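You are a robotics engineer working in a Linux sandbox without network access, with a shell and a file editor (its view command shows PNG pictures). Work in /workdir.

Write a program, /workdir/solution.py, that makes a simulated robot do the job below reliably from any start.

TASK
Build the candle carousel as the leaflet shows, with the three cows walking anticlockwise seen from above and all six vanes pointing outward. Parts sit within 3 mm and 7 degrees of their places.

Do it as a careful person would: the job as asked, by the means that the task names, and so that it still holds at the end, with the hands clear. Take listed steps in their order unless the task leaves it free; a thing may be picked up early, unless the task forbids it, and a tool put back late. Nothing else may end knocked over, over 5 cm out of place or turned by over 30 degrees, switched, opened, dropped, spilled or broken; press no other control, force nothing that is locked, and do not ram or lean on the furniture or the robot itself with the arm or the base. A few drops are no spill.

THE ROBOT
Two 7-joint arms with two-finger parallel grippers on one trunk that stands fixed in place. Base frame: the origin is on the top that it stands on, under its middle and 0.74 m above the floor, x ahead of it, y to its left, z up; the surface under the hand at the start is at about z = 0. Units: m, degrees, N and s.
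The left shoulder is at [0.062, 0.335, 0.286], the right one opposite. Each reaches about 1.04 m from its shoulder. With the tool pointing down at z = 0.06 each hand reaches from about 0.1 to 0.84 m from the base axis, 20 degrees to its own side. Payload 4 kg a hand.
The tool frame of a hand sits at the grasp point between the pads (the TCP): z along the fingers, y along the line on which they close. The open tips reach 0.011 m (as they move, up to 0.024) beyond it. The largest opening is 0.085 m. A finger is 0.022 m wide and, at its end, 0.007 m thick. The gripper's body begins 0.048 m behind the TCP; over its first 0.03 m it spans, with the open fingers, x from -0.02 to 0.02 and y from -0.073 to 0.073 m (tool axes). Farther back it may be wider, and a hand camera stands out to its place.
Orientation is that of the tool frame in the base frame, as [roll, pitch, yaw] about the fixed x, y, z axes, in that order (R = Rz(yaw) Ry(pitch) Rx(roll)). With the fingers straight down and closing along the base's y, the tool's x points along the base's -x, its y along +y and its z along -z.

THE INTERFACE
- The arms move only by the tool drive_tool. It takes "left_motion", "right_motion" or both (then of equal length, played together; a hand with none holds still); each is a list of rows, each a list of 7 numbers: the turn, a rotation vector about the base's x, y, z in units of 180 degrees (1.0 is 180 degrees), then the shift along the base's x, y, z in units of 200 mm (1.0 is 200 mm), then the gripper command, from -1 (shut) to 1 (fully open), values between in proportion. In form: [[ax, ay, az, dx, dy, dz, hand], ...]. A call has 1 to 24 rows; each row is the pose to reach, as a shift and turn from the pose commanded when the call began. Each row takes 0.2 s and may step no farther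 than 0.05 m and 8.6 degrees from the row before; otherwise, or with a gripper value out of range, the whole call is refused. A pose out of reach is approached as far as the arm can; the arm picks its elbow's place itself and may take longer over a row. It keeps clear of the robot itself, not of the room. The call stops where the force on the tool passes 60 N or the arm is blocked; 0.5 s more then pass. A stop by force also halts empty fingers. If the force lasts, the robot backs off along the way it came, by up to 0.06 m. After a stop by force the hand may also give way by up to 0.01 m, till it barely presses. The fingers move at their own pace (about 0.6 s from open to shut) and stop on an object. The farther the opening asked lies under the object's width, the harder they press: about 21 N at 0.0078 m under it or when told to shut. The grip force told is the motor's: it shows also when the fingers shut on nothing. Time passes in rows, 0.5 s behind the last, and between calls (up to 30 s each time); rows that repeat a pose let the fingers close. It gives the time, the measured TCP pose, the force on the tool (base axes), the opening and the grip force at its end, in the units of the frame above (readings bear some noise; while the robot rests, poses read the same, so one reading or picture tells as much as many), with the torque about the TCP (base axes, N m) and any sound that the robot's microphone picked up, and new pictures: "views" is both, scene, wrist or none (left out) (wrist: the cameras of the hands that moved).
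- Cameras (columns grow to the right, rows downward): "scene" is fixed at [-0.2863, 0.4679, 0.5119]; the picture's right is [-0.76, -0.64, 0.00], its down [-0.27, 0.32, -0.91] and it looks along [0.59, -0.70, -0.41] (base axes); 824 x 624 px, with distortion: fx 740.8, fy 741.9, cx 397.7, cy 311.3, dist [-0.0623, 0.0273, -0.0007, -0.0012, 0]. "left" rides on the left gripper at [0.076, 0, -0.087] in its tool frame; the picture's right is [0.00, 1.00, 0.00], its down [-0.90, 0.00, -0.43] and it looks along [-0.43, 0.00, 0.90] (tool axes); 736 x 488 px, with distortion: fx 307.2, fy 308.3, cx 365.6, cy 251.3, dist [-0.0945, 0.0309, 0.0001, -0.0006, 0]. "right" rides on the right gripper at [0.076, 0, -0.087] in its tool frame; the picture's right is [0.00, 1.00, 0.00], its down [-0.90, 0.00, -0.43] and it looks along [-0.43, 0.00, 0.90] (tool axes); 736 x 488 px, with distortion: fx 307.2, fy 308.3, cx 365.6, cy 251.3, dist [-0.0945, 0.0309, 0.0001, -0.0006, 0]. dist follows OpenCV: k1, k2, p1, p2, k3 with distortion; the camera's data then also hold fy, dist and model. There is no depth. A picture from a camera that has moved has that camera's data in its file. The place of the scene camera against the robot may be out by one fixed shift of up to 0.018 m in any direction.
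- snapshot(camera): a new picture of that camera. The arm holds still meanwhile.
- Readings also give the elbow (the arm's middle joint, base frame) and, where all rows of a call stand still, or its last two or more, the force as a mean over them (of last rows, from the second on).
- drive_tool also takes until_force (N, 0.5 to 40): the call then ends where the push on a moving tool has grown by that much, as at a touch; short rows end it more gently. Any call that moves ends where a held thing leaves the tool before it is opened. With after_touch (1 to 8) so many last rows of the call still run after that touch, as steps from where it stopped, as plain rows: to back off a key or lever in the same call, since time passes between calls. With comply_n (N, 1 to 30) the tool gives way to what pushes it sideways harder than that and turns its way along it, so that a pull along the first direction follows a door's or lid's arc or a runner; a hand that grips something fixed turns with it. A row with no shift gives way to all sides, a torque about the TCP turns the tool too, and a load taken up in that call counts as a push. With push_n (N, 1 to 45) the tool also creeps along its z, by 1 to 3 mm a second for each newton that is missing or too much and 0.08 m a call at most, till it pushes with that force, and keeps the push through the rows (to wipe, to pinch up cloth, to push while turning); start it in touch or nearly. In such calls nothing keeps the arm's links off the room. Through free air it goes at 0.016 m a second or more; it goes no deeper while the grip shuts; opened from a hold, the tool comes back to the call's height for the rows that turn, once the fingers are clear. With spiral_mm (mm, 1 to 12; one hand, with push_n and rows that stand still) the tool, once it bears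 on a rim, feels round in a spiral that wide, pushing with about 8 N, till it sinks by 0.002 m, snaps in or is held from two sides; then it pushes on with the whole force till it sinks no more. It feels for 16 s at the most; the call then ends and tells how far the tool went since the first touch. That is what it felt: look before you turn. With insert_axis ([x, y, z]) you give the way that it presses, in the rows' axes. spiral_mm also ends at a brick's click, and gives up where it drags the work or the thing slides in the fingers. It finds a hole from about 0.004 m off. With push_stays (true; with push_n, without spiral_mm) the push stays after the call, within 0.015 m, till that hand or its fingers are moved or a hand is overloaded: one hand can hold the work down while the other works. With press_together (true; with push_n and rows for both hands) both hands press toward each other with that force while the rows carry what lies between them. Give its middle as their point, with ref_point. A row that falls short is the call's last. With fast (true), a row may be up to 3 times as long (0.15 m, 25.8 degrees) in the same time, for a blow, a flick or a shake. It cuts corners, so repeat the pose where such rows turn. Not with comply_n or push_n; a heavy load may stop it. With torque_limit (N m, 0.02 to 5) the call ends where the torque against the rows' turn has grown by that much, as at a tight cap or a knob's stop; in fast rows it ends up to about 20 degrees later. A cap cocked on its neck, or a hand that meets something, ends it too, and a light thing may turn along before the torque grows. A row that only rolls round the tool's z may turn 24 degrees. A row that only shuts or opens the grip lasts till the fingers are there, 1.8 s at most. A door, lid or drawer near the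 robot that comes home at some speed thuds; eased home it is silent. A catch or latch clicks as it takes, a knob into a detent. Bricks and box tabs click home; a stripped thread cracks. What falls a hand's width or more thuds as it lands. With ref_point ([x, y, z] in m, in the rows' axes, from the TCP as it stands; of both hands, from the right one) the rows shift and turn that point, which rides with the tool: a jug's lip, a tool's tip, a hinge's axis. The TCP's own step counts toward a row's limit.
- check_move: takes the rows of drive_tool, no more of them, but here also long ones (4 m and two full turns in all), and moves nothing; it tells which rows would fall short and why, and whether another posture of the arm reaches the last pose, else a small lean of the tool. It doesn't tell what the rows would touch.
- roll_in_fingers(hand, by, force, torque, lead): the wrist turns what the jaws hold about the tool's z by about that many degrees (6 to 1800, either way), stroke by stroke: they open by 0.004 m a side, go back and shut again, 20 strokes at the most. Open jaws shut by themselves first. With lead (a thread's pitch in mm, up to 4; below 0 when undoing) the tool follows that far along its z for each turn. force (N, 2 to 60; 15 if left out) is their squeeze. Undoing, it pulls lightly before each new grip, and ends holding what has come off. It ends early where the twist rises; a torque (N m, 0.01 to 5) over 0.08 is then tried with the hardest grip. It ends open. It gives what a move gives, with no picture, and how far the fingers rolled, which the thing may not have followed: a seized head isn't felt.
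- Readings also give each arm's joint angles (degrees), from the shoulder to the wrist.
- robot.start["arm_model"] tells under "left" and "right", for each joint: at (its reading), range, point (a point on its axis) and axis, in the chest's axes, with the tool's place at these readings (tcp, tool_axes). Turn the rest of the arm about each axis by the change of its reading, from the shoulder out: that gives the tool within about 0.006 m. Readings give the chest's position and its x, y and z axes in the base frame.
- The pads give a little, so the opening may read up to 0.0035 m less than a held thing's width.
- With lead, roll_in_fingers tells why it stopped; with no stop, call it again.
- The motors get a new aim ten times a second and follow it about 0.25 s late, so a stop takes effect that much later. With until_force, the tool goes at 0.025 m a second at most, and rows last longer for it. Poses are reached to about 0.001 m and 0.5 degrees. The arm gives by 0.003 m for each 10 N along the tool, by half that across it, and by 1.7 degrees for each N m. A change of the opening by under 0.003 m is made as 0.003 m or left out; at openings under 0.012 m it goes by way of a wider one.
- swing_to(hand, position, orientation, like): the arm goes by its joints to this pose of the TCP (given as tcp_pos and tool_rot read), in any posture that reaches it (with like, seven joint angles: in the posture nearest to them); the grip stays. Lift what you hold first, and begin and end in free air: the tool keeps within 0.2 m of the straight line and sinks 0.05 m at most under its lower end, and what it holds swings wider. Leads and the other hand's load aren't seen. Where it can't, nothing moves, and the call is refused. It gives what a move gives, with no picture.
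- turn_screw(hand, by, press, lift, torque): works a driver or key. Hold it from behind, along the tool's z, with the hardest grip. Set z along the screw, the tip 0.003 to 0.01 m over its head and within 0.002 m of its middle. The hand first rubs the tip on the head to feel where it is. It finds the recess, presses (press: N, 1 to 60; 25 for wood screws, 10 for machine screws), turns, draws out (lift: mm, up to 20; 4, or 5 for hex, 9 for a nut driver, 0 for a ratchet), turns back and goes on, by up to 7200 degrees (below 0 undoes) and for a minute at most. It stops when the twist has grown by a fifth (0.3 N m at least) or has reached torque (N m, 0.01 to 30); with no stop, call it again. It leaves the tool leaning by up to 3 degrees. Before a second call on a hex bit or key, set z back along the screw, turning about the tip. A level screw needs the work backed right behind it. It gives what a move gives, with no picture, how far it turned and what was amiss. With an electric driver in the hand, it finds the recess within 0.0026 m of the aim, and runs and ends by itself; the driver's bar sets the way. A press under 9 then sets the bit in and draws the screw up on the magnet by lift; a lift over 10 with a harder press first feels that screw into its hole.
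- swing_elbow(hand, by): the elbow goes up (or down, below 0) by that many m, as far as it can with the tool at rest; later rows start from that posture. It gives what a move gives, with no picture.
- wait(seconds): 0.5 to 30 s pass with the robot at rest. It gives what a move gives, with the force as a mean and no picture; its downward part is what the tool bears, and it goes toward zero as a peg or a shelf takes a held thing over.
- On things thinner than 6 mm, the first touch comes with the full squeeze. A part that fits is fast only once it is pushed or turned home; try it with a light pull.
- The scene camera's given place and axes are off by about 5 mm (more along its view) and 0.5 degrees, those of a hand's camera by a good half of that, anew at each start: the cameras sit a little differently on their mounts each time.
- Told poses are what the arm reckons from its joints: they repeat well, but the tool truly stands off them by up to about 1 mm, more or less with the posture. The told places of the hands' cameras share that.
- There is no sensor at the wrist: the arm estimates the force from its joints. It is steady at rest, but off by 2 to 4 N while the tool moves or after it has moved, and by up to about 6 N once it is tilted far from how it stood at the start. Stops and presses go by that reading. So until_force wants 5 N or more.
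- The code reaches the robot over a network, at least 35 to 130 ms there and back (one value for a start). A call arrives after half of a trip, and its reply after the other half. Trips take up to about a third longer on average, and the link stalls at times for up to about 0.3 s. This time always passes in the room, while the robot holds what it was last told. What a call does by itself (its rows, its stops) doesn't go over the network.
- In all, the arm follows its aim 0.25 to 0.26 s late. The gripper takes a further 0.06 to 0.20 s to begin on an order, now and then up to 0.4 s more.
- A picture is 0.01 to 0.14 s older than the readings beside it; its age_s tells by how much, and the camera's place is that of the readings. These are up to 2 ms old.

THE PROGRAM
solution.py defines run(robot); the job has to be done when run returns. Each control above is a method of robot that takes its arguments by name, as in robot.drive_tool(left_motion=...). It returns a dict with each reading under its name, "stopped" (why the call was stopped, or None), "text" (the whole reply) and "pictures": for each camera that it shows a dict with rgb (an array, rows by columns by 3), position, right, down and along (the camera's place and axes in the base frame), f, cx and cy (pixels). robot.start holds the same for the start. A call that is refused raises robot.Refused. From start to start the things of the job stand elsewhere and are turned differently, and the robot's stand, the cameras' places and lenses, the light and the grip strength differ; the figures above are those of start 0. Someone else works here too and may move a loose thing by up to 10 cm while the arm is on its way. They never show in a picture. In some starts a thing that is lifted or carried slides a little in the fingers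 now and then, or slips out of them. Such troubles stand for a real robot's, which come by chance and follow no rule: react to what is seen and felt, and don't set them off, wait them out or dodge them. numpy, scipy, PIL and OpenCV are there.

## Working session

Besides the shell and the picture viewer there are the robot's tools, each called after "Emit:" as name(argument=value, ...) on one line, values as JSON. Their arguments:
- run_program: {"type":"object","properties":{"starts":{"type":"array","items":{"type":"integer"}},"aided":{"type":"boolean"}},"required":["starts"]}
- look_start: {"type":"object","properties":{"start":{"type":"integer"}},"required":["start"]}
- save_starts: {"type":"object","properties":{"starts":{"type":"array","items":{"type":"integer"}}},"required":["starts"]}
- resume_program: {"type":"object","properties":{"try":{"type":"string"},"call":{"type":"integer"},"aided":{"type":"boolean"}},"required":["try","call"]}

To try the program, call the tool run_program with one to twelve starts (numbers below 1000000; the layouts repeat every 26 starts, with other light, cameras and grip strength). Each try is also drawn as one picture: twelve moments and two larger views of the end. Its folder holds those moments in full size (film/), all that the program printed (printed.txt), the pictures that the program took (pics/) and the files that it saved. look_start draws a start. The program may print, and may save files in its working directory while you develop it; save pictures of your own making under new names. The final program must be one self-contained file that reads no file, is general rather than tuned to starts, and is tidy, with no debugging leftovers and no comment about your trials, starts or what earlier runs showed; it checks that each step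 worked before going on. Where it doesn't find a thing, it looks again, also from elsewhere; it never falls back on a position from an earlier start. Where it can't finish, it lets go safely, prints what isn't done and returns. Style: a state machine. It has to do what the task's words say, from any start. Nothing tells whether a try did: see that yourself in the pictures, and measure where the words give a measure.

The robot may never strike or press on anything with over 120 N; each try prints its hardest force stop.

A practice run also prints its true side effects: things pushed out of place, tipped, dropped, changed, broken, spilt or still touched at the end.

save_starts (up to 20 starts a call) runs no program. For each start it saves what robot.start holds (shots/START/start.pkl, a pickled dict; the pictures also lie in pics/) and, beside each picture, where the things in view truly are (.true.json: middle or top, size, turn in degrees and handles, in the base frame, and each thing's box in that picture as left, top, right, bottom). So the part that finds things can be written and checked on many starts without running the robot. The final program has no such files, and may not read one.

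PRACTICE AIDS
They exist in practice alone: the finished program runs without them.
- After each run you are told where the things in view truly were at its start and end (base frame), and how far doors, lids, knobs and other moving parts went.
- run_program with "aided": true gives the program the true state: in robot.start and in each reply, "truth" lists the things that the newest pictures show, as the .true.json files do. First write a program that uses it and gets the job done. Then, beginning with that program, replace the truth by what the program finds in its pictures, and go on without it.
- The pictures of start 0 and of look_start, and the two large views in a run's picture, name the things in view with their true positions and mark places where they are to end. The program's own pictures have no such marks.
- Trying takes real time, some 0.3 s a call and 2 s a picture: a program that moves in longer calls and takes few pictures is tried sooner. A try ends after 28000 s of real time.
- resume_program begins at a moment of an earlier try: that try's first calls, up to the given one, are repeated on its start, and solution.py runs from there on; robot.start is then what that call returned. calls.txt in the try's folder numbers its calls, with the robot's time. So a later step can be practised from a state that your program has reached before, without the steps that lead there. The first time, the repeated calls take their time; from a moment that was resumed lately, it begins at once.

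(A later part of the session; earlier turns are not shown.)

```bash
cd /workdir && cat src/f_colour.py src/f_find.py
```

```text
# ------------------------------------------------------------------ colours, and finding things by them

# Each paint as a few clouds of tones (see tones) relative to the table's: middle, and the root of the spread.
PAINTS = (
    (TOP, (-1.20, -0.100, 0.070), (0.600, 0.030, 0.070, -0.020, -0.024, 0.030)),
    (TOP, (-0.30, -0.068, 0.033), (0.200, 0.007, 0.032, -0.006, -0.009, 0.014)),
    (TOP, (-0.00, 0.004, -0.003), (0.158, 0.007, 0.024, -0.005, -0.006, 0.012)),
    (LIGHT, (-0.45, -0.411, 0.160), (0.300, 0.015, 0.053, -0.017, -0.012, 0.019)),
    (LIGHT, (0.16, -0.275, 0.092), (0.208, 0.032, 0.039, -0.015, -0.012, 0.014)),
    (LIGHT, (0.41, -0.213, 0.051), (0.170, 0.011, 0.034, -0.015, -0.012, 0.018)),
    (DARK, (-1.04, -0.217, 0.298), (0.300, 0.016, 0.072, -0.006, -0.028, 0.026)),
    (DARK, (-0.43, -0.165, 0.242), (0.171, 0.026, 0.058, -0.020, -0.027, 0.019)),
    (DARK, (-0.21, -0.018, 0.144), (0.185, 0.045, 0.051, -0.038, -0.035, 0.019)),
    (BROWN, (-0.90, -0.321, 0.283), (0.242, 0.002, 0.048, -0.013, -0.008, 0.023)),
    (BROWN, (-0.23, -0.225, 0.197), (0.179, 0.030, 0.051, -0.017, -0.018, 0.014)),
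    (RED, (-1.32, -0.112, 1.178), (0.329, 0.008, 0.078, 0.010, -0.043, 0.147)),
    (RED, (-0.30, 0.110, 0.666), (0.314, 0.035, 0.034, -0.157, -0.063, 0.094)),
    (HIDE, (-0.85, -0.348, 0.481), (0.395, 0.100, 0.082, -0.100, -0.056, 0.053)),
    (HIDE, (-0.34, -0.242, 0.399), (0.273, 0.095, 0.080, -0.059, -0.040, 0.023)),
    (GREEN, (-1.49, -0.394, -0.249), (0.391, -0.072, 0.129, -0.049, 0.047, 0.149)),
    (GREEN, (-0.54, -0.414, -0.419), (0.275, 0.037, 0.098, -0.003, 0.084, 0.079)),
    (WHITE, (-0.17, 0.001, 0.047), (0.191, 0.017, 0.040, -0.020, -0.007, 0.034)),
    (WHITE, (0.39, 0.100, -0.061), (0.258, 0.015, 0.024, -0.028, -0.006, 0.024)),
)
TONE_LOW, TONE_STEP, TONE_COUNT = np.array([-3, -1, -0.9], "f4"), np.array([0.1, 0.016, 0.016], "f4"), (42, 88, 160)


def tones(rgb):
    """Lightness, blueness and redness on a logarithmic scale."""
    logs = np.log(np.asarray(rgb, "f4") + 6)
    return np.stack([logs[..., 1], logs[..., 2] - logs[..., 1], logs[..., 0] - logs[..., 1]], -1)


@functools.cache
def tone_table():
    """For each paint and tone, from -1 (surely not this paint) to 1 (surely it)."""
    grid = TONE_LOW + TONE_STEP * np.indices(TONE_COUNT, "f4").reshape(3, -1).T
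    density = np.zeros((8, len(grid)), "f4")
    for paint, middle, numbers in PAINTS:
        root = np.zeros((3, 3), "f4")
        root[np.tril_indices(3)] = numbers
        off = (grid - np.array(middle, "f4")) @ np.linalg.inv(root).T
        density[paint] += (1 + (off * off).sum(1) / 8) ** -5.5 / np.linalg.det(root)
    return (2 * density / (density.sum(0) + 0.3) - 1).astype("f2")


def evidence(view, paints, known=(), low=(0, 0), high=CANVAS, above=1.0):
    """How far each pixel of a window speaks for each paint. Known things explain their own pixels,
    and those that reach over the given height may hide what is looked for."""
    window = slice(low[1], high[1]), slice(low[0], high[0])
    if view.tone_index is None:
        tone = tones(cv2.GaussianBlur(view.rgb.astype("f4"), (0, 0), 0.8)) - view.lens.table_tone.astype("f4")
        cell = np.rint((tone - TONE_LOW) / TONE_STEP).astype(np.int32)
        view.tone_index = np.ravel_multi_index(cell.transpose(2, 0, 1), TONE_COUNT, mode="clip").astype(np.int32)
    maps = np.array([tone_table()[paint][view.tone_index[window]] for paint in paints], "f4")
    explained, hidden = np.zeros((2, *view.free.shape), np.uint8)
    for thing in known:
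        if view.faces(thing):
            for paint, points in zip(thing.shape.colours, thing.shape.pieces):
                points = apply(thing.place, points)
                for mask, applies in ((explained, paint in paints), (hidden, points[:, 2].max() > above)):
                    if applies:
                        view.paint(mask, points, 1)
    explained = cv2.dilate(explained[window], np.ones((4, 4))) > 0
    maps = np.where(explained, np.minimum(maps, 0), maps)
    return np.where(hidden[window] > 0, np.maximum(maps, -0.25), maps) * view.free[window]


def table_tone(views):
    """The commonest tone in the middle of the work top, as one camera sees it."""
    points = np.stack(np.meshgrid(np.arange(0.08, 0.5, 0.006), np.arange(-0.35, 0.3, 0.006), [0.0]), -1).reshape(-1, 3)
    found = []
    for view in views:
        pixels = view.project(points)[0]
        found.append(tones(sample(view.rgb, pixels[view.sees(pixels)])))
    found = np.vstack(found)
    tone = np.median(found, 0)
    for radius in (0.1, 0.06, 0.04, 0.03, 0.03, 0.03):
        tone = np.median(found[norm((found - tone) * [0.1, 1, 1]) < radius], 0)
    return tone


class Judge:
    """Scores places of a shape by how much of its paint it covers in some views, and how little else."""

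    def __init__(self, shape, views, known, centre, reach):
        points, normals, self.areas, colours, self.shown = shape.patches
        self.middle, self.normals = shape.middle, normals.T.astype("f4")
        self.points = np.vstack([points.T, np.ones(len(points))]).astype("f4")
        paints, self.layers = np.unique(colours, return_inverse=True)
        self.windows = []
        for view in views:
            pixel, depth = view.project(centre)
            half = reach * view.lens.focal / max(depth - reach, 0.03) * (1 + 0.3 * norm(pixel - CENTRE) / view.lens.focal)
            low, high = (np.clip(pixel + sign * half, 0, CANVAS).astype(int) for sign in (-1, 1))
            if depth > 0.04 and (high - low).min() > 8:
                maps = np.pad(evidence(view, list(paints), known, low, high, centre[2] + 4 * MM), ((0, 0), (2, 2), (2, 2)))
                lens = np.array([[view.lens.focal, 0, CENTRE[0] - low[0] + 2], [0, view.lens.focal, CENTRE[1] - low[1] + 2], [0, 0, 1]])
                self.windows.append((view.pose[:3, 3], lens @ inverse(view.pose)[:3], depth, maps, view.lens.focal))
        self.blurred = []

    def focus(self, blur):
        self.blurred = [np.vstack([cv2.GaussianBlur(layer, (0, 0), max(blur * focal / depth, 0.5)) for layer in maps])
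                        for _, _, depth, maps, focal in self.windows]

    def __call__(self, places):
        """The area in square metres that fits less the area that does not, and the area that is in sight."""
        score, sighted = np.zeros((2, len(places)))
        for (eye, projection, depth, maps, _), image in zip(self.windows, self.blurred):
            sight = unit(np.einsum("nji,nj->ni", places[:, :3, :3], eye - places[:, :3, 3]) - self.middle)
            weights = np.maximum(sight.astype("f4") @ self.normals, 0) * self.shown[np.rint(3 * sight + 3).astype(int) @ [49, 7, 1]]
            u, v, w = ((projection @ places).transpose(1, 0, 2).reshape(-1, 4).astype("f4") @ self.points).reshape(3, len(places), -1)
            w = 1 / np.maximum(w, 0.02)
            rows = np.clip(v * w, 0, maps.shape[1] - 1) + (self.layers * maps.shape[1]).astype("f4")
            found = cv2.remap(image, u * w, rows, cv2.INTER_LINEAR)
            weights *= w * w
            score += (weights * found) @ self.areas * depth ** 2
            sighted += (weights * (np.abs(found) > 0.02)) @ self.areas * depth ** 2
        return score, sighted


def distinct(kind, places, count, apart=0.004):
    """The first places that differ from those before them."""
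    marks = kind.shape.middle + kind.shape.radius * 0.6 * np.array([Z, -Z, X, Y][:4 if kind.symmetry == 1 else 2])
    spots = np.einsum("nij,kj->nki", places[:, :3, :3], marks) + places[:, None, :3, 3]
    chosen, free = [], np.ones(len(places), bool)
    while free.any() and len(chosen) < count:
        chosen.append(np.argmax(free))
        free &= norm(spots - spots[chosen[-1]]).max(1) > apart
    return chosen


def search(kind, belief, judge, tries):
    """The places that the colours speak for most, found by narrowing down a random crowd."""
    random = np.random.default_rng(1)
    points = kind.shape.points[ConvexHull(kind.shape.points).vertices]

    def rated(places):
        places[:, 2, 3] -= np.minimum((places[:, 2, :3] @ points.T).min(1) + places[:, 2, 3] + MM, 0)
        return judge(places)[0] - 2e-6 * len(judge.windows) * (belief.miss(places) ** 2).sum(1)

    places = belief.varied(np.tile(belief.place, (tries, 1, 1)), 9, random)
    places[0] = belief.place
    for share, children, step in ((1 / 12, 8, 4), (1 / 24, 10, 3), (1 / 50, 14, 2.2), (1 / 100, 20, 1.6), (0, 30, 1.1), (0, 30, 0.7), (0, 30, 0.5)):
        judge.focus(step * 0.6 * MM)
        places = places[np.argsort(-rated(places))[:tries // 4]]
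        places = places[distinct(kind, places, max(round(tries * share), 4), 0.005)]
        spread = np.repeat([step * MM / (0.45 * kind.shape.radius), step * MM], 3)
        for _ in range(2):
            brood = belief.varied(np.repeat(places, children, 0), spread * 0.8, random)
            brood[::children] = places
            best = rated(brood).reshape(-1, children).argmax(1)
            places = brood[best + children * np.arange(len(places))]
    scores = rated(places)
    order = np.argsort(-scores)
    return places[order][scores[order] >= scores.max() - 0.2 * abs(scores.max())]


def recognise(kind, belief, views, known, tries=600):
    """The thing at its best place within the belief, with how well its colours and its edges fit there."""
    centre = apply(belief.place, kind.shape.middle)
    judge = Judge(kind.shape, views, known, centre, kind.shape.radius + 2.5 * belief.spread[3:].max() + 0.005)
    options = []
    places = list(search(kind, belief, judge, tries)) if judge.windows else []
    if belief.spread[:3].min() > 0.6:
        places += [place @ twin for place in places[:2] for twin in kind.twins]
    for place in places:
        thing = Thing(kind, place)
        near = Belief(place, 6, 3 * MM, shift(thing.middle)) if belief.spread[:3].max() > 0.6 else belief
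        thing.support = fit([thing], [near], views, known, ROUGH[1:])[0]
        (score,), (sighted,) = judge(thing.place[None])
        thing.score, thing.cover = score, score / (sighted + 2e-5)
        options.append(thing)
    most = max([abs(thing.score) for thing in options] + [1e-9])
    return max(options, key=lambda thing: 0.6 * thing.score / most + thing.support, default=None)


# ------------------------------------------------------------------ finding things anywhere on the work top

CELL = 0.003
GRID = np.stack(np.meshgrid(np.arange(0, 0.69, CELL), np.arange(-0.63, 0.63, CELL), [0.0], indexing="ij"), -1)[:, :, 0]


def chart(views, paints, heights, known=()):
    """What the views say together for any of these paints, on level planes over the work top."""
    total, weight = np.zeros((2, len(heights), *GRID.shape[:2]), "f4")
    for view in views:
        found = evidence(view, paints, known, above=min(heights) + 6 * MM).max(0)
        for k, z in enumerate(heights):
            pixels, depth = view.project(GRID + z * Z)
            way = view.pose[:3, 3] - z * Z - GRID
            share = way[..., 2] ** 2 / (way * way).sum(-1) * view.sees(pixels) * (depth > 0.05)
            total[k] += share * sample(found, pixels)
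            weight[k] += share
    return total / (weight + 0.15)


def footprint(bodies, place, origin, size):
    """The cells of a chart that these convex bodies stand over."""
    cells = np.zeros(size, np.uint8)
    for points in bodies:
        corners = (apply(place, points)[:, 1::-1] - origin[1::-1]) / CELL
        cv2.fillConvexPoly(cells, cv2.convexHull(np.rint(16 * corners).astype(np.int32)), 1, shift=4)
    return cells


def peaks(scores, count, apart):
    """The highest cells of a stack of charts, no two of them near each other."""
    best, layers = scores.max(0), scores.argmax(0)
    for _ in range(count):
        cell = np.unravel_index(best.argmax(), best.shape)
        yield best[cell], layers[cell], GRID[cell]
        best = np.where(norm(GRID - GRID[cell]) < apart, -9, best)


def stamped(bodies, ground, headings, count=3, allowed=True):
    """The level places where the bodies' footprint lies best on a chart, with a rim that does not."""
    half = int(max(norm(points[:, :2]).max() for points in bodies) / CELL) + 5
    scores = []
    for degrees in headings:
        inside = footprint(bodies, turn(Z, degrees), np.full(3, -half * CELL), (2 * half + 1,) * 2).astype("f4")
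        rim = cv2.dilate(inside, np.ones((7, 7))) - inside
        stamp = (inside - 0.7 * rim) / (inside.sum() + 0.7 * rim.sum())
        scores.append(cv2.filter2D(ground, -1, stamp, borderType=cv2.BORDER_CONSTANT))
    return [(score, upright(point, headings[k])) for score, k, point in peaks(np.where(allowed, scores, -9), count, 0.015)]


def taken(known):
    cells = np.zeros(GRID.shape[:2], bool)
    for thing in known:
        if thing.shape.colours[0] in (DARK, BROWN, WHITE):
            cells |= footprint(thing.shape.pieces, thing.place, GRID[0, 0], cells.shape) > 0
    return cells


def find_wall(views):
    """The y of the wall on the right: a little before the work top's colour ends, as the wall's foot is shaded."""
    change = (chart(views, [WHITE], [0])[0] - chart(views, [TOP], [0])[0])[int(0.12 / CELL):int(0.42 / CELL)].mean(0)
    step = np.convolve(change, [-1] * 8 + [1] * 8, "same")
    ys = GRID[0, :, 1]
    return ys[np.where((ys > ys[8]) & (ys < -0.3), step, -99).argmax()] + 7 * MM


def find_leaflets(views):
    """The carousel's leaflet, and the one to its left, of which the near end is in sight."""
    ground = (chart(views, [WHITE], [0])[0] - chart(views, [TOP], [0])[0]) / 2
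    headings = np.arange(-6, 6.1)
    first = stamped([cuboid(0, 24, -210, 210, 0, 1)], ground, headings, 1)[0][1]
    beside = (GRID[..., 1] > first[1, 3] + 0.24) & (np.abs(GRID[..., 0] - first[0, 3]) < 0.06)
    end = stamped([cuboid(0, 24, 0, 120, 0, 1)], ground, headings, 1, beside)[0][1]
    return [Thing(LEAFLET, first), Thing(LEAFLET, end @ shift(0.21 * Y))]


def find_flat(kind, views, known):
    """A wooden thing that stands level on the work top."""
    top = [kind.shape.points[:, 2].max()]
    if kind is PANE_RACK:
        ground, allowed = -chart(views, [TOP], [0.01])[0], np.abs(GRID[..., 1] - 0.34) < 0.11
    else:
        own = [BROWN, LIGHT] if kind is FRAME else kind.shape.colours[:1]
        wood = (chart(views, own + [DARK, BROWN], top, known)[0] + chart(views, own, top, known)[0]) / 2
        ground, allowed = np.maximum(wood, chart(views, [LIGHT, RED, HIDE], top)[0] / 2 - 0.4), True
    headings = [0] if kind in (BASE, PANE_RACK) else np.arange(0, 360 / kind.symmetry, 3)
    options = []
    for score, place in stamped(kind.shape.pieces, np.where(taken(known), -1, ground), headings, 1 if kind is BASE else 3, allowed):
        thing = Thing(kind, place)
        if kind is BASE:
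            fit([thing], [standing(thing.place, 0.01, 4 * MM)], views, known, ROUGH[:2])
            find_turn(thing, views, known)
        thing.support = fit([thing], [standing(thing.place, 3, 4 * MM)], views, known, ROUGH)[0]
        thing.cover = 1.5 * score
        options.append(thing)
    return max(options, key=merit)


def find_turn(thing, views, known):
    """Turn a nearly round thing about its axis till its holes lie on those in the pictures."""
    views = nearest_views(views, thing.middle, 4)
    options = [Thing(thing.kind, thing.place @ turn(Z, degrees)) for degrees in np.arange(0, 360 / thing.kind.symmetry, 5)]
    thing.place = max(options, key=lambda t: fit([t], [Belief(t.place, (0.01, 0.01, 3), 0.5 * MM, t.place)], views, known, FINE[:2])[0]).place


def standing(place, degrees, metres):
    """The belief in a thing that can only slide and turn on what it stands on."""
    return Belief(place, (0.05, 0.05, degrees), (metres, metres, 0.1 * MM))


def anyhow(kind, point, metres):
    """The belief in a thing that lies in any way with its middle near a point."""
    return Belief(shift(point - kind.shape.middle), 120, metres, shift(point))


def nearest_views(views, point, count):
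    views = [view for view in views if view.sees(view.project(point[None])[0])[0] and view.project(point)[1] > 0.05]
    return sorted(views, key=lambda view: norm(view.pose[:3, 3] - point))[:count]


def seeds(kind, views, known, heights, count, upright_only=False):
    """Points where unexplained paint of this kind is thickest."""
    size = 0.02 if kind is PLATTER else 0.004
    volume = chart(views, [HIDE, GREEN] if kind is COW else kind.shape.colours[:1], heights, known)
    volume = ndimage.gaussian_filter(volume.mean(0, keepdims=True) if upright_only else volume, (0, size / CELL, size / CELL))
    volume[:, taken(thing for thing in known if thing.kind is LEAFLET)] = -1
    volume[:, GRID[..., 1] > min([thing.place[1, 3] - 0.04 for thing in known if thing.kind is PANE_RACK] + [1])] = -1
    return [point + heights[k] * Z for score, k, point in peaks(volume, count, 0.025) if score > -0.6]


def hunches(kind, views, known):
    """Beliefs to try for a loose part: first as it usually stands, then lying in any way, at last high up."""
    if kind in (PILLAR, CANDLE):
        heights = TRAY_TOP * MM + kind.shape.points[:, 2].max() * np.array([0.15, 0.4, 0.65, 0.9])
        for point in seeds(kind, views, known, heights, 3, True):
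            yield Belief(shift((*point[:2], TRAY_TOP * MM)), (0.15, 0.15, 0.01), (3 * MM, 3 * MM, 0.2 * MM)), 100
    if kind is PLATTER:
        for point in seeds(kind, views, known, [0.02, 0.03, 0.04], 2):
            yield Belief(shift((*point[:2], 0.022)), (13, 13, 0.01), 6 * MM), 3000
            yield Belief(shift((*point[:2], 0.02)), (16, 16, 0.01), 5 * MM), 8000
            yield Belief(shift(point), 120, 10 * MM), 6000
        return
    for heights, count in (((0.006, 0.018, 0.03, 0.045), 4), (np.arange(0.06, 0.2, 0.015), 2)):
        for point in seeds(kind, views, known, heights, count):
            yield anyhow(kind, point, 0.3 * kind.shape.radius), 3000


def convincing(thing):
    return thing is not None and thing.support > (0.7 if thing.kind is PLATTER else 0.55) and merit(thing) > 0


def merit(thing):
    return -9 if thing is None else thing.cover + thing.support - {COW: 1.0, CANDLE: 1.1, CROSSBAR: 1.1}.get(thing.kind, 1.3)


def polish(thing, belief, views, known, tries=12):
    """Fit the edges from several starts, since edges that run side by side can hold a fit at a wrong place."""
    options = []
    for place in [thing.place, *belief.varied(np.tile(thing.place, (tries, 1, 1)), 9, np.random.default_rng(0))]:
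        options.append(Thing(thing.kind, place))
        options[-1].support = fit(options[-1:], [belief], views, known, ROUGH if len(options) > 1 else FINE)[0]
        if options[-1].support > 0.8:
            break
    best = max(options, key=lambda option: option.support)
    thing.place, thing.support = best.place, best.support


def find_loose(kind, views, known):
    """One more part of this kind, or None."""
    best = None
    for belief, tries in hunches(kind, views, known):
        thing = recognise(kind, belief, nearest_views(views, apply(belief.place, kind.shape.middle), 6), known, tries)
        if thing and kind is PLATTER:
            find_turn(thing, views, known)
            polish(thing, Belief(thing.place, 2, 2.5 * MM), views, known)
        best = max(best, thing, key=merit)
        if convincing(best):
            return best
    return best if merit(best) > -0.3 else None


CALIBRATION = ((16, 7), (12, 5), (8, 4), (6, 3), (4, 2))


def calibrate(things, views, known, stages):
    """Fit things and cameras together, which tells how the cameras sit on the hands."""
    beliefs = [standing(thing.place, 3, 3 * MM) if thing.shape.colours[0] in (DARK, BROWN) else Belief(thing.place, 0.2 if not thing.kind.symmetry else 3, MM)
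               for thing in things]
    others = [thing for thing in known if thing not in things and thing.kind is not LEAFLET]
    fit(things, beliefs, views, others, stages, loose_lenses=True)
    return fit(things, beliefs, views, others, FINE, views, True)
```

```bash
cd /workdir && cat src/g_kinematics.py src/h_arm.py src/i_scene.py
```

```text
# ------------------------------------------------------------------ kinematics

def spin(axis, angles):
    """Rotation matrices about one axis for many angles."""
    k = np.cross(np.eye(3), axis)
    a = np.asarray(angles)[..., None, None]
    return np.eye(3) + np.sin(a) * k + (1 - np.cos(a)) * (k @ k)


class Kinematics:
    """One arm, with joint angles in radians and poses in the base frame."""

    def __init__(self, model, chest):
        self.limits = np.radians(model["range"])
        self.points = apply(chest, model["point"])
        self.axes = unit(np.array(model["axis"]) @ chest[:3, :3].T)
        self.tool = chest @ frame(model["tool_axes"][2], np.array(model["tool_axes"][0]), model["tcp"])
        links, tools = self.forward(-np.radians(model["at"])[None])
        self.points = np.array([apply(t, p) for t, p in zip(links[0], self.points)])
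        self.axes = np.array([t[:3, :3] @ a for t, a in zip(links[0], self.axes)])
        self.tool = tools[0]
        self.shoulder = self.points[1]
        self.upper = norm(self.points[3] - self.points[1])
        self.fore = norm(self.points[5] - self.points[3])
        self.hand = norm(self.tool[:3, 3] - self.points[5])
        self.senses = np.sign(self.axes.sum(1))

    def forward(self, q):
        """How each link has moved from the stretched-up posture, and the tool's pose."""
        steps = np.zeros((len(q), 7, 4, 4))
        steps[..., 3, 3] = 1
        for j in range(7):
            r = spin(self.axes[j], q[:, j])
            steps[:, j, :3, :3] = r
            steps[:, j, :3, 3] = self.points[j] - r @ self.points[j]
            if j:
                steps[:, j] = steps[:, j - 1] @ steps[:, j]
        return steps, steps[:, 6] @ self.tool

    def tool_at(self, q):
        return self.forward(np.asarray(q)[None])[1][0]

    def room(self, q):
        """How far the joints are from their limits at the least."""
        return np.minimum(q - self.limits[:, 0], self.limits[:, 1] - q).min(-1)

    def guesses(self, target, swivels):
        """Closed-form postures that leave out the small sideways offsets of the links."""
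        reach = target[:3, 3] - self.hand * target[:3, 2] - self.shoulder
        d = norm(reach)
        bend = (d * d - self.upper ** 2 - self.fore ** 2) / (2 * self.upper * self.fore)
        if abs(bend) >= 1:
            return np.zeros((0, 7))
        u = reach / d
        v = unit(Z - u * u[2])
        along = (d * d + self.upper ** 2 - self.fore ** 2) / (2 * d)
        a = np.radians(swivels)[:, None]
        elbow = along * u + math.sqrt(self.upper ** 2 - along ** 2) * (np.cos(a) * v + np.sin(a) * np.cross(u, v))
        q = np.zeros((len(elbow), 7))
        q[:, 0] = np.arctan2(elbow[:, 1], elbow[:, 0])
        q[:, 1] = np.arccos(np.clip(elbow[:, 2] / self.upper, -1, 1))
        r = spin(Z, q[:, 0]) @ spin(Y, q[:, 1])
        fore = np.einsum("nji,nj->ni", r, reach - elbow)
        q[:, 2] = np.arctan2(fore[:, 1], fore[:, 0])
        q[:, 3] = math.acos(bend)
        r = r @ spin(Z, q[:, 2]) @ spin(Y, q[:, 3])
        wrist = r.transpose(0, 2, 1) @ target[:3, :3] @ self.tool[:3, :3].T
        q[:, 4] = np.arctan2(wrist[:, 1, 2], wrist[:, 0, 2])
        q[:, 5] = np.arccos(np.clip(wrist[:, 2, 2], -1, 1))
        q[:, 6] = np.arctan2(wrist[:, 2, 1], -wrist[:, 2, 0])
        q = np.vstack([q, q * [1, -1, 1, 1, 1, 1, 1] + [np.pi, 0, np.pi, 0, 0, 0, 0]])
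        q = np.vstack([q, q * [1, 1, 1, 1, 1, -1, 1] + [0, 0, 0, 0, np.pi, 0, np.pi]])
        return wrapped(q * self.senses, 2 * np.pi)

    def solve(self, target, q, rounds=4):
        """Bring each posture to the target by least joint motion; also tells which got there."""
        q = np.array(q, float)
        for k in range(rounds + 1):
            links, tools = self.forward(q)
            miss = np.hstack([0.3 * rotation_vector(target[..., :3, :3] @ tools[:, :3, :3].transpose(0, 2, 1)),
                              target[..., :3, 3] - tools[:, :3, 3]])
            if k == rounds or np.abs(miss).max() < 2e-5:
                break
            axes = np.einsum("njab,jb->nja", links[..., :3, :3], self.axes)
            points = np.einsum("njab,jb->nja", links[..., :3, :3], self.points) + links[..., :3, 3]
            jacobian = np.concatenate([0.3 * axes, np.cross(axes, tools[:, None, :3, 3] - points)], 2)
            gram = jacobian.transpose(0, 2, 1) @ jacobian + 1e-5 * np.eye(6)
            q += np.clip((jacobian @ np.linalg.solve(gram, miss[..., None]))[..., 0], -0.4, 0.4)
        return q, norm(miss) < 5e-4


# ------------------------------------------------------------------ one arm

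class Trouble(Exception):
    """A step did not go as planned."""


SWIVELS = np.arange(-75, 76, 15)
JOINT_COST = np.array([1.0, 1.0, 0.7, 0.7, 0.4, 0.5, 0.25])


class Arm:
    """Postures, routes and moves of one arm, kept clear of the solids it is given."""

    def __init__(self, link, side):
        self.link, self.side = link, side
        start = link.reading
        chest = pose(np.array(start["chest axes"]).T, start["chest position"])
        self.kin = Kinematics(start["arm_model"][side], chest)
        p, axes = self.kin.points, self.kin.axes
        self.column = rod(p[0] * [1, 1, 0], p[1], 0.055) + rod(p[1] - 0.01 * Z, p[1], 0.075)
        self.limbs = join([rod(p[1] + 0.05 * Z, p[3], 0.056),
                           rod(p[3] - 0.028 * axes[3], p[3] + 0.028 * axes[3], 0.056),
                           rod(p[3], p[5], 0.049),
                           rod(p[5] - 0.025 * axes[5], p[5] + 0.025 * axes[5], 0.046),
                           rod(p[5], p[5] + 0.07 * Z, 0.052)])
        self.limb_links = [1, 2, 3, 4, 5]
        self.aim = self.tool
        self.opening = OPEN
        self.load = Solids()
        self.random = np.random.default_rng(0)

    def read(self, name):
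        return np.array(self.link.reading[f"{self.side}_{name}"], float)

    @property
    def tool(self):
        return pose(Rotation.from_euler("xyz", self.read("tool_rot"), degrees=True).as_matrix(), self.read("tcp_pos"))

    @property
    def joints(self):
        return np.radians(self.read("joint angles"))

    @property
    def width(self):
        return round(float(self.read("gripper_width")), 4)

    def hand(self):
        return hand_solids(max(self.width, self.opening)) + self.load

    def moved(self):
        """Called after each move."""

    def solids(self, q=None, hand=None):
        """The whole arm in a posture, as an obstacle for the other one."""
        links, tools = self.kin.forward((self.joints if q is None else q)[None])
        limbs = Solids(links[0, self.limb_links] @ self.limbs.poses, self.limbs.halves, self.limbs.radii)
        return self.column + limbs + (self.hand() if hand is None else hand).at(tools[0])

    def limb_gaps(self, q, world, cap=0.05):
        """Clearance of the links from the world, and of the hand from its own shoulder."""
        links, tools = self.kin.forward(q)
        gaps = gaps_of(links[:, self.limb_links] @ self.limbs.poses, self.limbs, world, cap)
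        gaps = np.minimum(gaps, clearance(PALM, tools, self.column, cap))
        upper_arm = np.linalg.inv(links[:, 1]) @ tools
        return np.minimum(gaps, clearance(PALM, upper_arm, self.limbs.only([0]), cap))

    def postures(self, target, world, near=None):
        """Postures that reach a pose with the links clear, and their costs, the best first."""
        q = self.kin.guesses(target, SWIVELS)
        q = q[self.kin.room(q) > 0.08]
        if len(q):
            q, reached = self.kin.solve(target, q, 3)
            q = q[reached & (self.kin.room(q) > 0.12)]
        if not len(q):
            return q, np.zeros(0)
        gaps = self.limb_gaps(q, world)
        elbow = self.kin.shoulder[2] + self.kin.upper * np.cos(q[:, 1])
        cost = (0.25 * np.abs(q - (self.joints if near is None else near)) @ JOINT_COST
                + 30 * (0.05 - gaps) + 4 * np.maximum(0.45 - self.kin.room(q), 0)
                + 4 * np.maximum(0.58 - elbow, 0) + 3 * np.maximum(0.35 - np.abs(q[:, 5]), 0)
                + 3 * np.maximum(0.4 - q[:, 3], 0) + 0.6 * (q[:, 1] < 0))
        order = [i for i in np.argsort(cost) if gaps[i] > 0.015]
        return q[order], cost[order]

    def follow(self, q, targets, world):
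        """The posture after straight moves through these poses, or None if a limit or solid is in the way."""
        here, trace = self.kin.tool_at(q), [q]
        for target in targets:
            distance, angle = difference(here, target)
            count = math.ceil(max(distance / 0.04, angle / 12, 1e-3))
            for k in range(1, count + 1):
                q, reached = self.kin.solve(between(here, target, k / count), q[None], 3)
                q = q[0]
                if not reached[0] or self.kin.room(q) < 0.07:
                    return None
                trace.append(q)
            here = target
        return q if self.limb_gaps(np.array(trace), world).min() > 0.012 else None

    def gaps_along(self, q, world, hand):
        tools = self.kin.forward(q)[1]
        return np.minimum(self.limb_gaps(q, world, 0.03), clearance(hand, tools, world + self.column, 0.03))

    def route(self, goal, world):
        """Postures to pass on a free way to the goal posture, or None."""
        start, hand = self.joints, self.hand()
        ends = np.array([start, goal])
        end_gaps = self.gaps_along(ends, world, hand)

        def free(a, b):
            q = np.linspace(a, b, int(np.abs(b - a).max() / 0.035) + 2)
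            away = np.abs(q[:, None] - ends).max(2)
            wanted = np.minimum(0.025, (np.minimum(end_gaps, 0.02) - 0.004 + 0.05 * away).min(1))
            return all((self.gaps_along(q[k::4], world, hand) > wanted[k::4]).all() for k in (2, 0, 1, 3) if k < len(q))

        if free(start, goal):
            return [goal]
        trees = [[(start, None)], [(goal, None)]]
        for tree in trees:
            root = tree[0][0]
            for rise in (0.06, 0.12, 0.2):
                q, reached = self.kin.solve(shift(rise * Z) @ self.kin.tool_at(root), root[None], 6)
                if reached[0] and self.kin.room(q[0]) > 0.05 and free(tree[-1][0], q[0]):
                    tree.append((q[0], tree[-1]))
        for attempt in range(500):
            grow, other = trees[attempt % 2], trees[1 - attempt % 2]
            if attempt > 1:
                wish = start + self.random.random() * (goal - start) + self.random.normal(0, 0.7, 7)
                wish = np.clip(wish, *(self.kin.limits + [0.1, -0.1]).T)
                node = min(grow, key=lambda n: np.abs(n[0] - wish) @ JOINT_COST)
                step = node[0] + (wish - node[0]) * min(1, 0.7 / np.abs(wish - node[0]).max())
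                if not free(node[0], step):
                    continue
                grow.append((step, node))
            meeting = min(other[-1:] if attempt < 2 else other, key=lambda n: np.abs(n[0] - grow[-1][0]) @ JOINT_COST)
            if free(grow[-1][0], meeting[0]):
                path = self.branch(grow[-1])[::-1] + self.branch(meeting)
                return self.shortened(path[::-1] if attempt % 2 else path, free)
        return None

    @staticmethod
    def branch(node):
        return [node[0]] + (Arm.branch(node[1]) if node[1] else [])

    @staticmethod
    def shortened(path, free):
        kept, i = [], 0
        while i < len(path) - 1:
            i = next(j for j in range(len(path) - 1, i, -1) if j == i + 1 or free(path[i], path[j]))
            kept.append(path[i])
        return kept

    def swing(self, q):
        """Go straight in joint space, in as many pieces as keep the tool near a straight line."""
        tools = self.kin.forward(np.linspace(self.joints, q, 9))[1][:, :3, 3]
        straight = (norm(tools - np.linspace(tools[0], tools[-1], 9)).max() < 0.12
                    and tools[:, 2].min() > min(tools[0, 2], tools[-1, 2]) - 0.03)
        target = self.kin.tool_at(q)
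        if straight:
            try:
                self.link.call("swing_to", hand=self.side, position=target[:3, 3].tolist(), like=np.degrees(q).tolist(),
                               orientation=Rotation.from_matrix(target[:3, :3]).as_euler("xyz", degrees=True).tolist())
            except Trouble:
                if np.abs(q - self.joints).max() < 0.15:
                    raise
                straight = False
        if not straight:
            self.swing((self.joints + q) / 2)
            return self.swing(q)
        self.aim = target
        self.moved()
        if self.link.reading["stopped"] or difference(self.tool, target)[0] > 0.01:
            self.aim = self.tool
            raise Trouble(f"the {self.side} arm was stopped on its way")

    def travel(self, goal, world):
        path = self.route(goal, world)
        if path is None:
            raise Trouble(f"the {self.side} arm has no free way")
        for q in path:
            self.swing(q)

    def drive(self, targets, **options):
        """One call that passes these poses, one to a row; tells why it stopped, if it did."""
        grip = 2 * self.opening / OPEN - 1
        rows = [[*(rotation_vector(t @ inverse(self.aim)) / np.pi).tolist(),
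                 *((t[:3, 3] - self.aim[:3, 3]) / 0.2).tolist(), grip] for t in targets]
        stopped = self.link.call("drive_tool", **{self.side + "_motion": rows}, **options)["stopped"]
        self.aim = targets[-1]
        self.moved()
        if stopped or difference(self.tool, self.aim)[0] > 0.004:
            self.aim = self.tool
        return stopped

    def slide(self, target, pace=0.025, **options):
        """Move the tool straight to a pose, so many metres to a row."""
        start = self.aim
        distance, angle = difference(start, target)
        count = math.ceil(max(distance / pace, angle / 6, 1e-3))
        rows = [between(start, target, k / count) for k in range(1, count + 1)]
        for i in range(0, count, 24):
            stopped = self.drive(rows[i:i + 24], **options)
            if stopped:
                return stopped
        return None

    def set_fingers(self, opening):
        self.opening = float(np.clip(opening, 0, OPEN))
        self.drive([self.aim] * 2)


class Link:
    """The robot's interface, with the newest readings kept."""

    def __init__(self, robot):
        self.robot, self.reading = robot, dict(robot.start)

    def call(self, name, **arguments):
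        try:
            reply = getattr(self.robot, name)(**arguments)
        except self.robot.Refused as refusal:
            raise Trouble(f"{name} was refused: {refusal}") from None
        self.reading.update(reply)
        return reply


# ------------------------------------------------------------------ the leaflet's steps, and what is known of the work top

class Seat:
    """Where a part belongs on the part that carries it, and how far it slides in to get there."""

    def __init__(self, kind, parent, offset, depth):
        self.kind, self.parent, self.offset, self.depth = kind, parent, offset, depth * MM


PLATTER_HEIGHT, HUB_HEIGHT = 23.6, 130
STEPS = ([Seat(PLATTER, BASE, upright(PLATTER_HEIGHT * MM * Z, 30), 12)],
         [Seat(COW, PLATTER, turn(Z, a) @ upright(MM * np.array([SLOT_RADIUS, 0, PLATTER_TOP]), 90), 9) for a in (0, 120, 240)],
         [Seat(PILLAR, BASE, shift(MM * np.array([r, 0, BASE_TOP])), 11) for r in (SOCKET_RADIUS, -SOCKET_RADIUS)],
         [Seat(CANDLE, BASE, shift(MM * np.array([0, r, BASE_TOP])), 12) for r in (SOCKET_RADIUS, -SOCKET_RADIUS)],
         [Seat(CROSSBAR, BASE, shift((BASE_TOP + PILLAR_SHOULDER) * MM * Z), 32)],
         [Seat(HUB, PLATTER, upright(HUB_HEIGHT * MM * Z, -30), 12)],
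         [Seat(VANE, HUB, turn(Z, a) @ shift(MM * np.array([VANE_RADIUS, 0, HUB_TOP])), 8.6) for a in range(0, 360, 60)])
PARTS = {step[0].kind: len(step) for step in STEPS}
FURNITURE = (RACK, CANDLE_TRAY, PILLAR_TRAY, STAND, FRAME)


class Scene:
    def __init__(self):
        self.things, self.built, self.wall = [], {}, -0.44

    def of(self, kind):
        return [thing for thing in self.things if thing.kind is kind]

    def others(self, *without):
        return [thing for thing in self.things if thing not in without]

    def loose(self):
        return [thing for thing in self.things if thing.kind in PARTS and thing not in self.built.values()]

    def open_seats(self):
        """The empty seats of the first step that is not done."""
        return next(filter(None, ([seat for seat in step if seat not in self.built] for step in STEPS)), [])

    def parent(self, seat):
        return self.of(seat.parent)[0]

    def goal(self, seat):
        return self.parent(seat).place @ seat.offset

    def carry_along(self, thing, old_place):
        """A thing has been found moved: so has all that is built on it."""
        for seat, child in self.built.items():
            if seat.parent is thing.kind:
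                before, child.place = child.place, thing.place @ inverse(old_place) @ child.place
                self.carry_along(child, before)

    def solids(self, *without):
        back = min([thing.place[0, 3] for thing in self.of(LEAFLET)] + [0.51]) + 0.165
        room = [TABLE, TRUNK, block((-1, self.wall - 0.2, 0), (1, self.wall, 2)), block((back, -1, 0), (1, 1, 2))]
        return join(room + [thing.solids() for thing in self.others(*without)])
```

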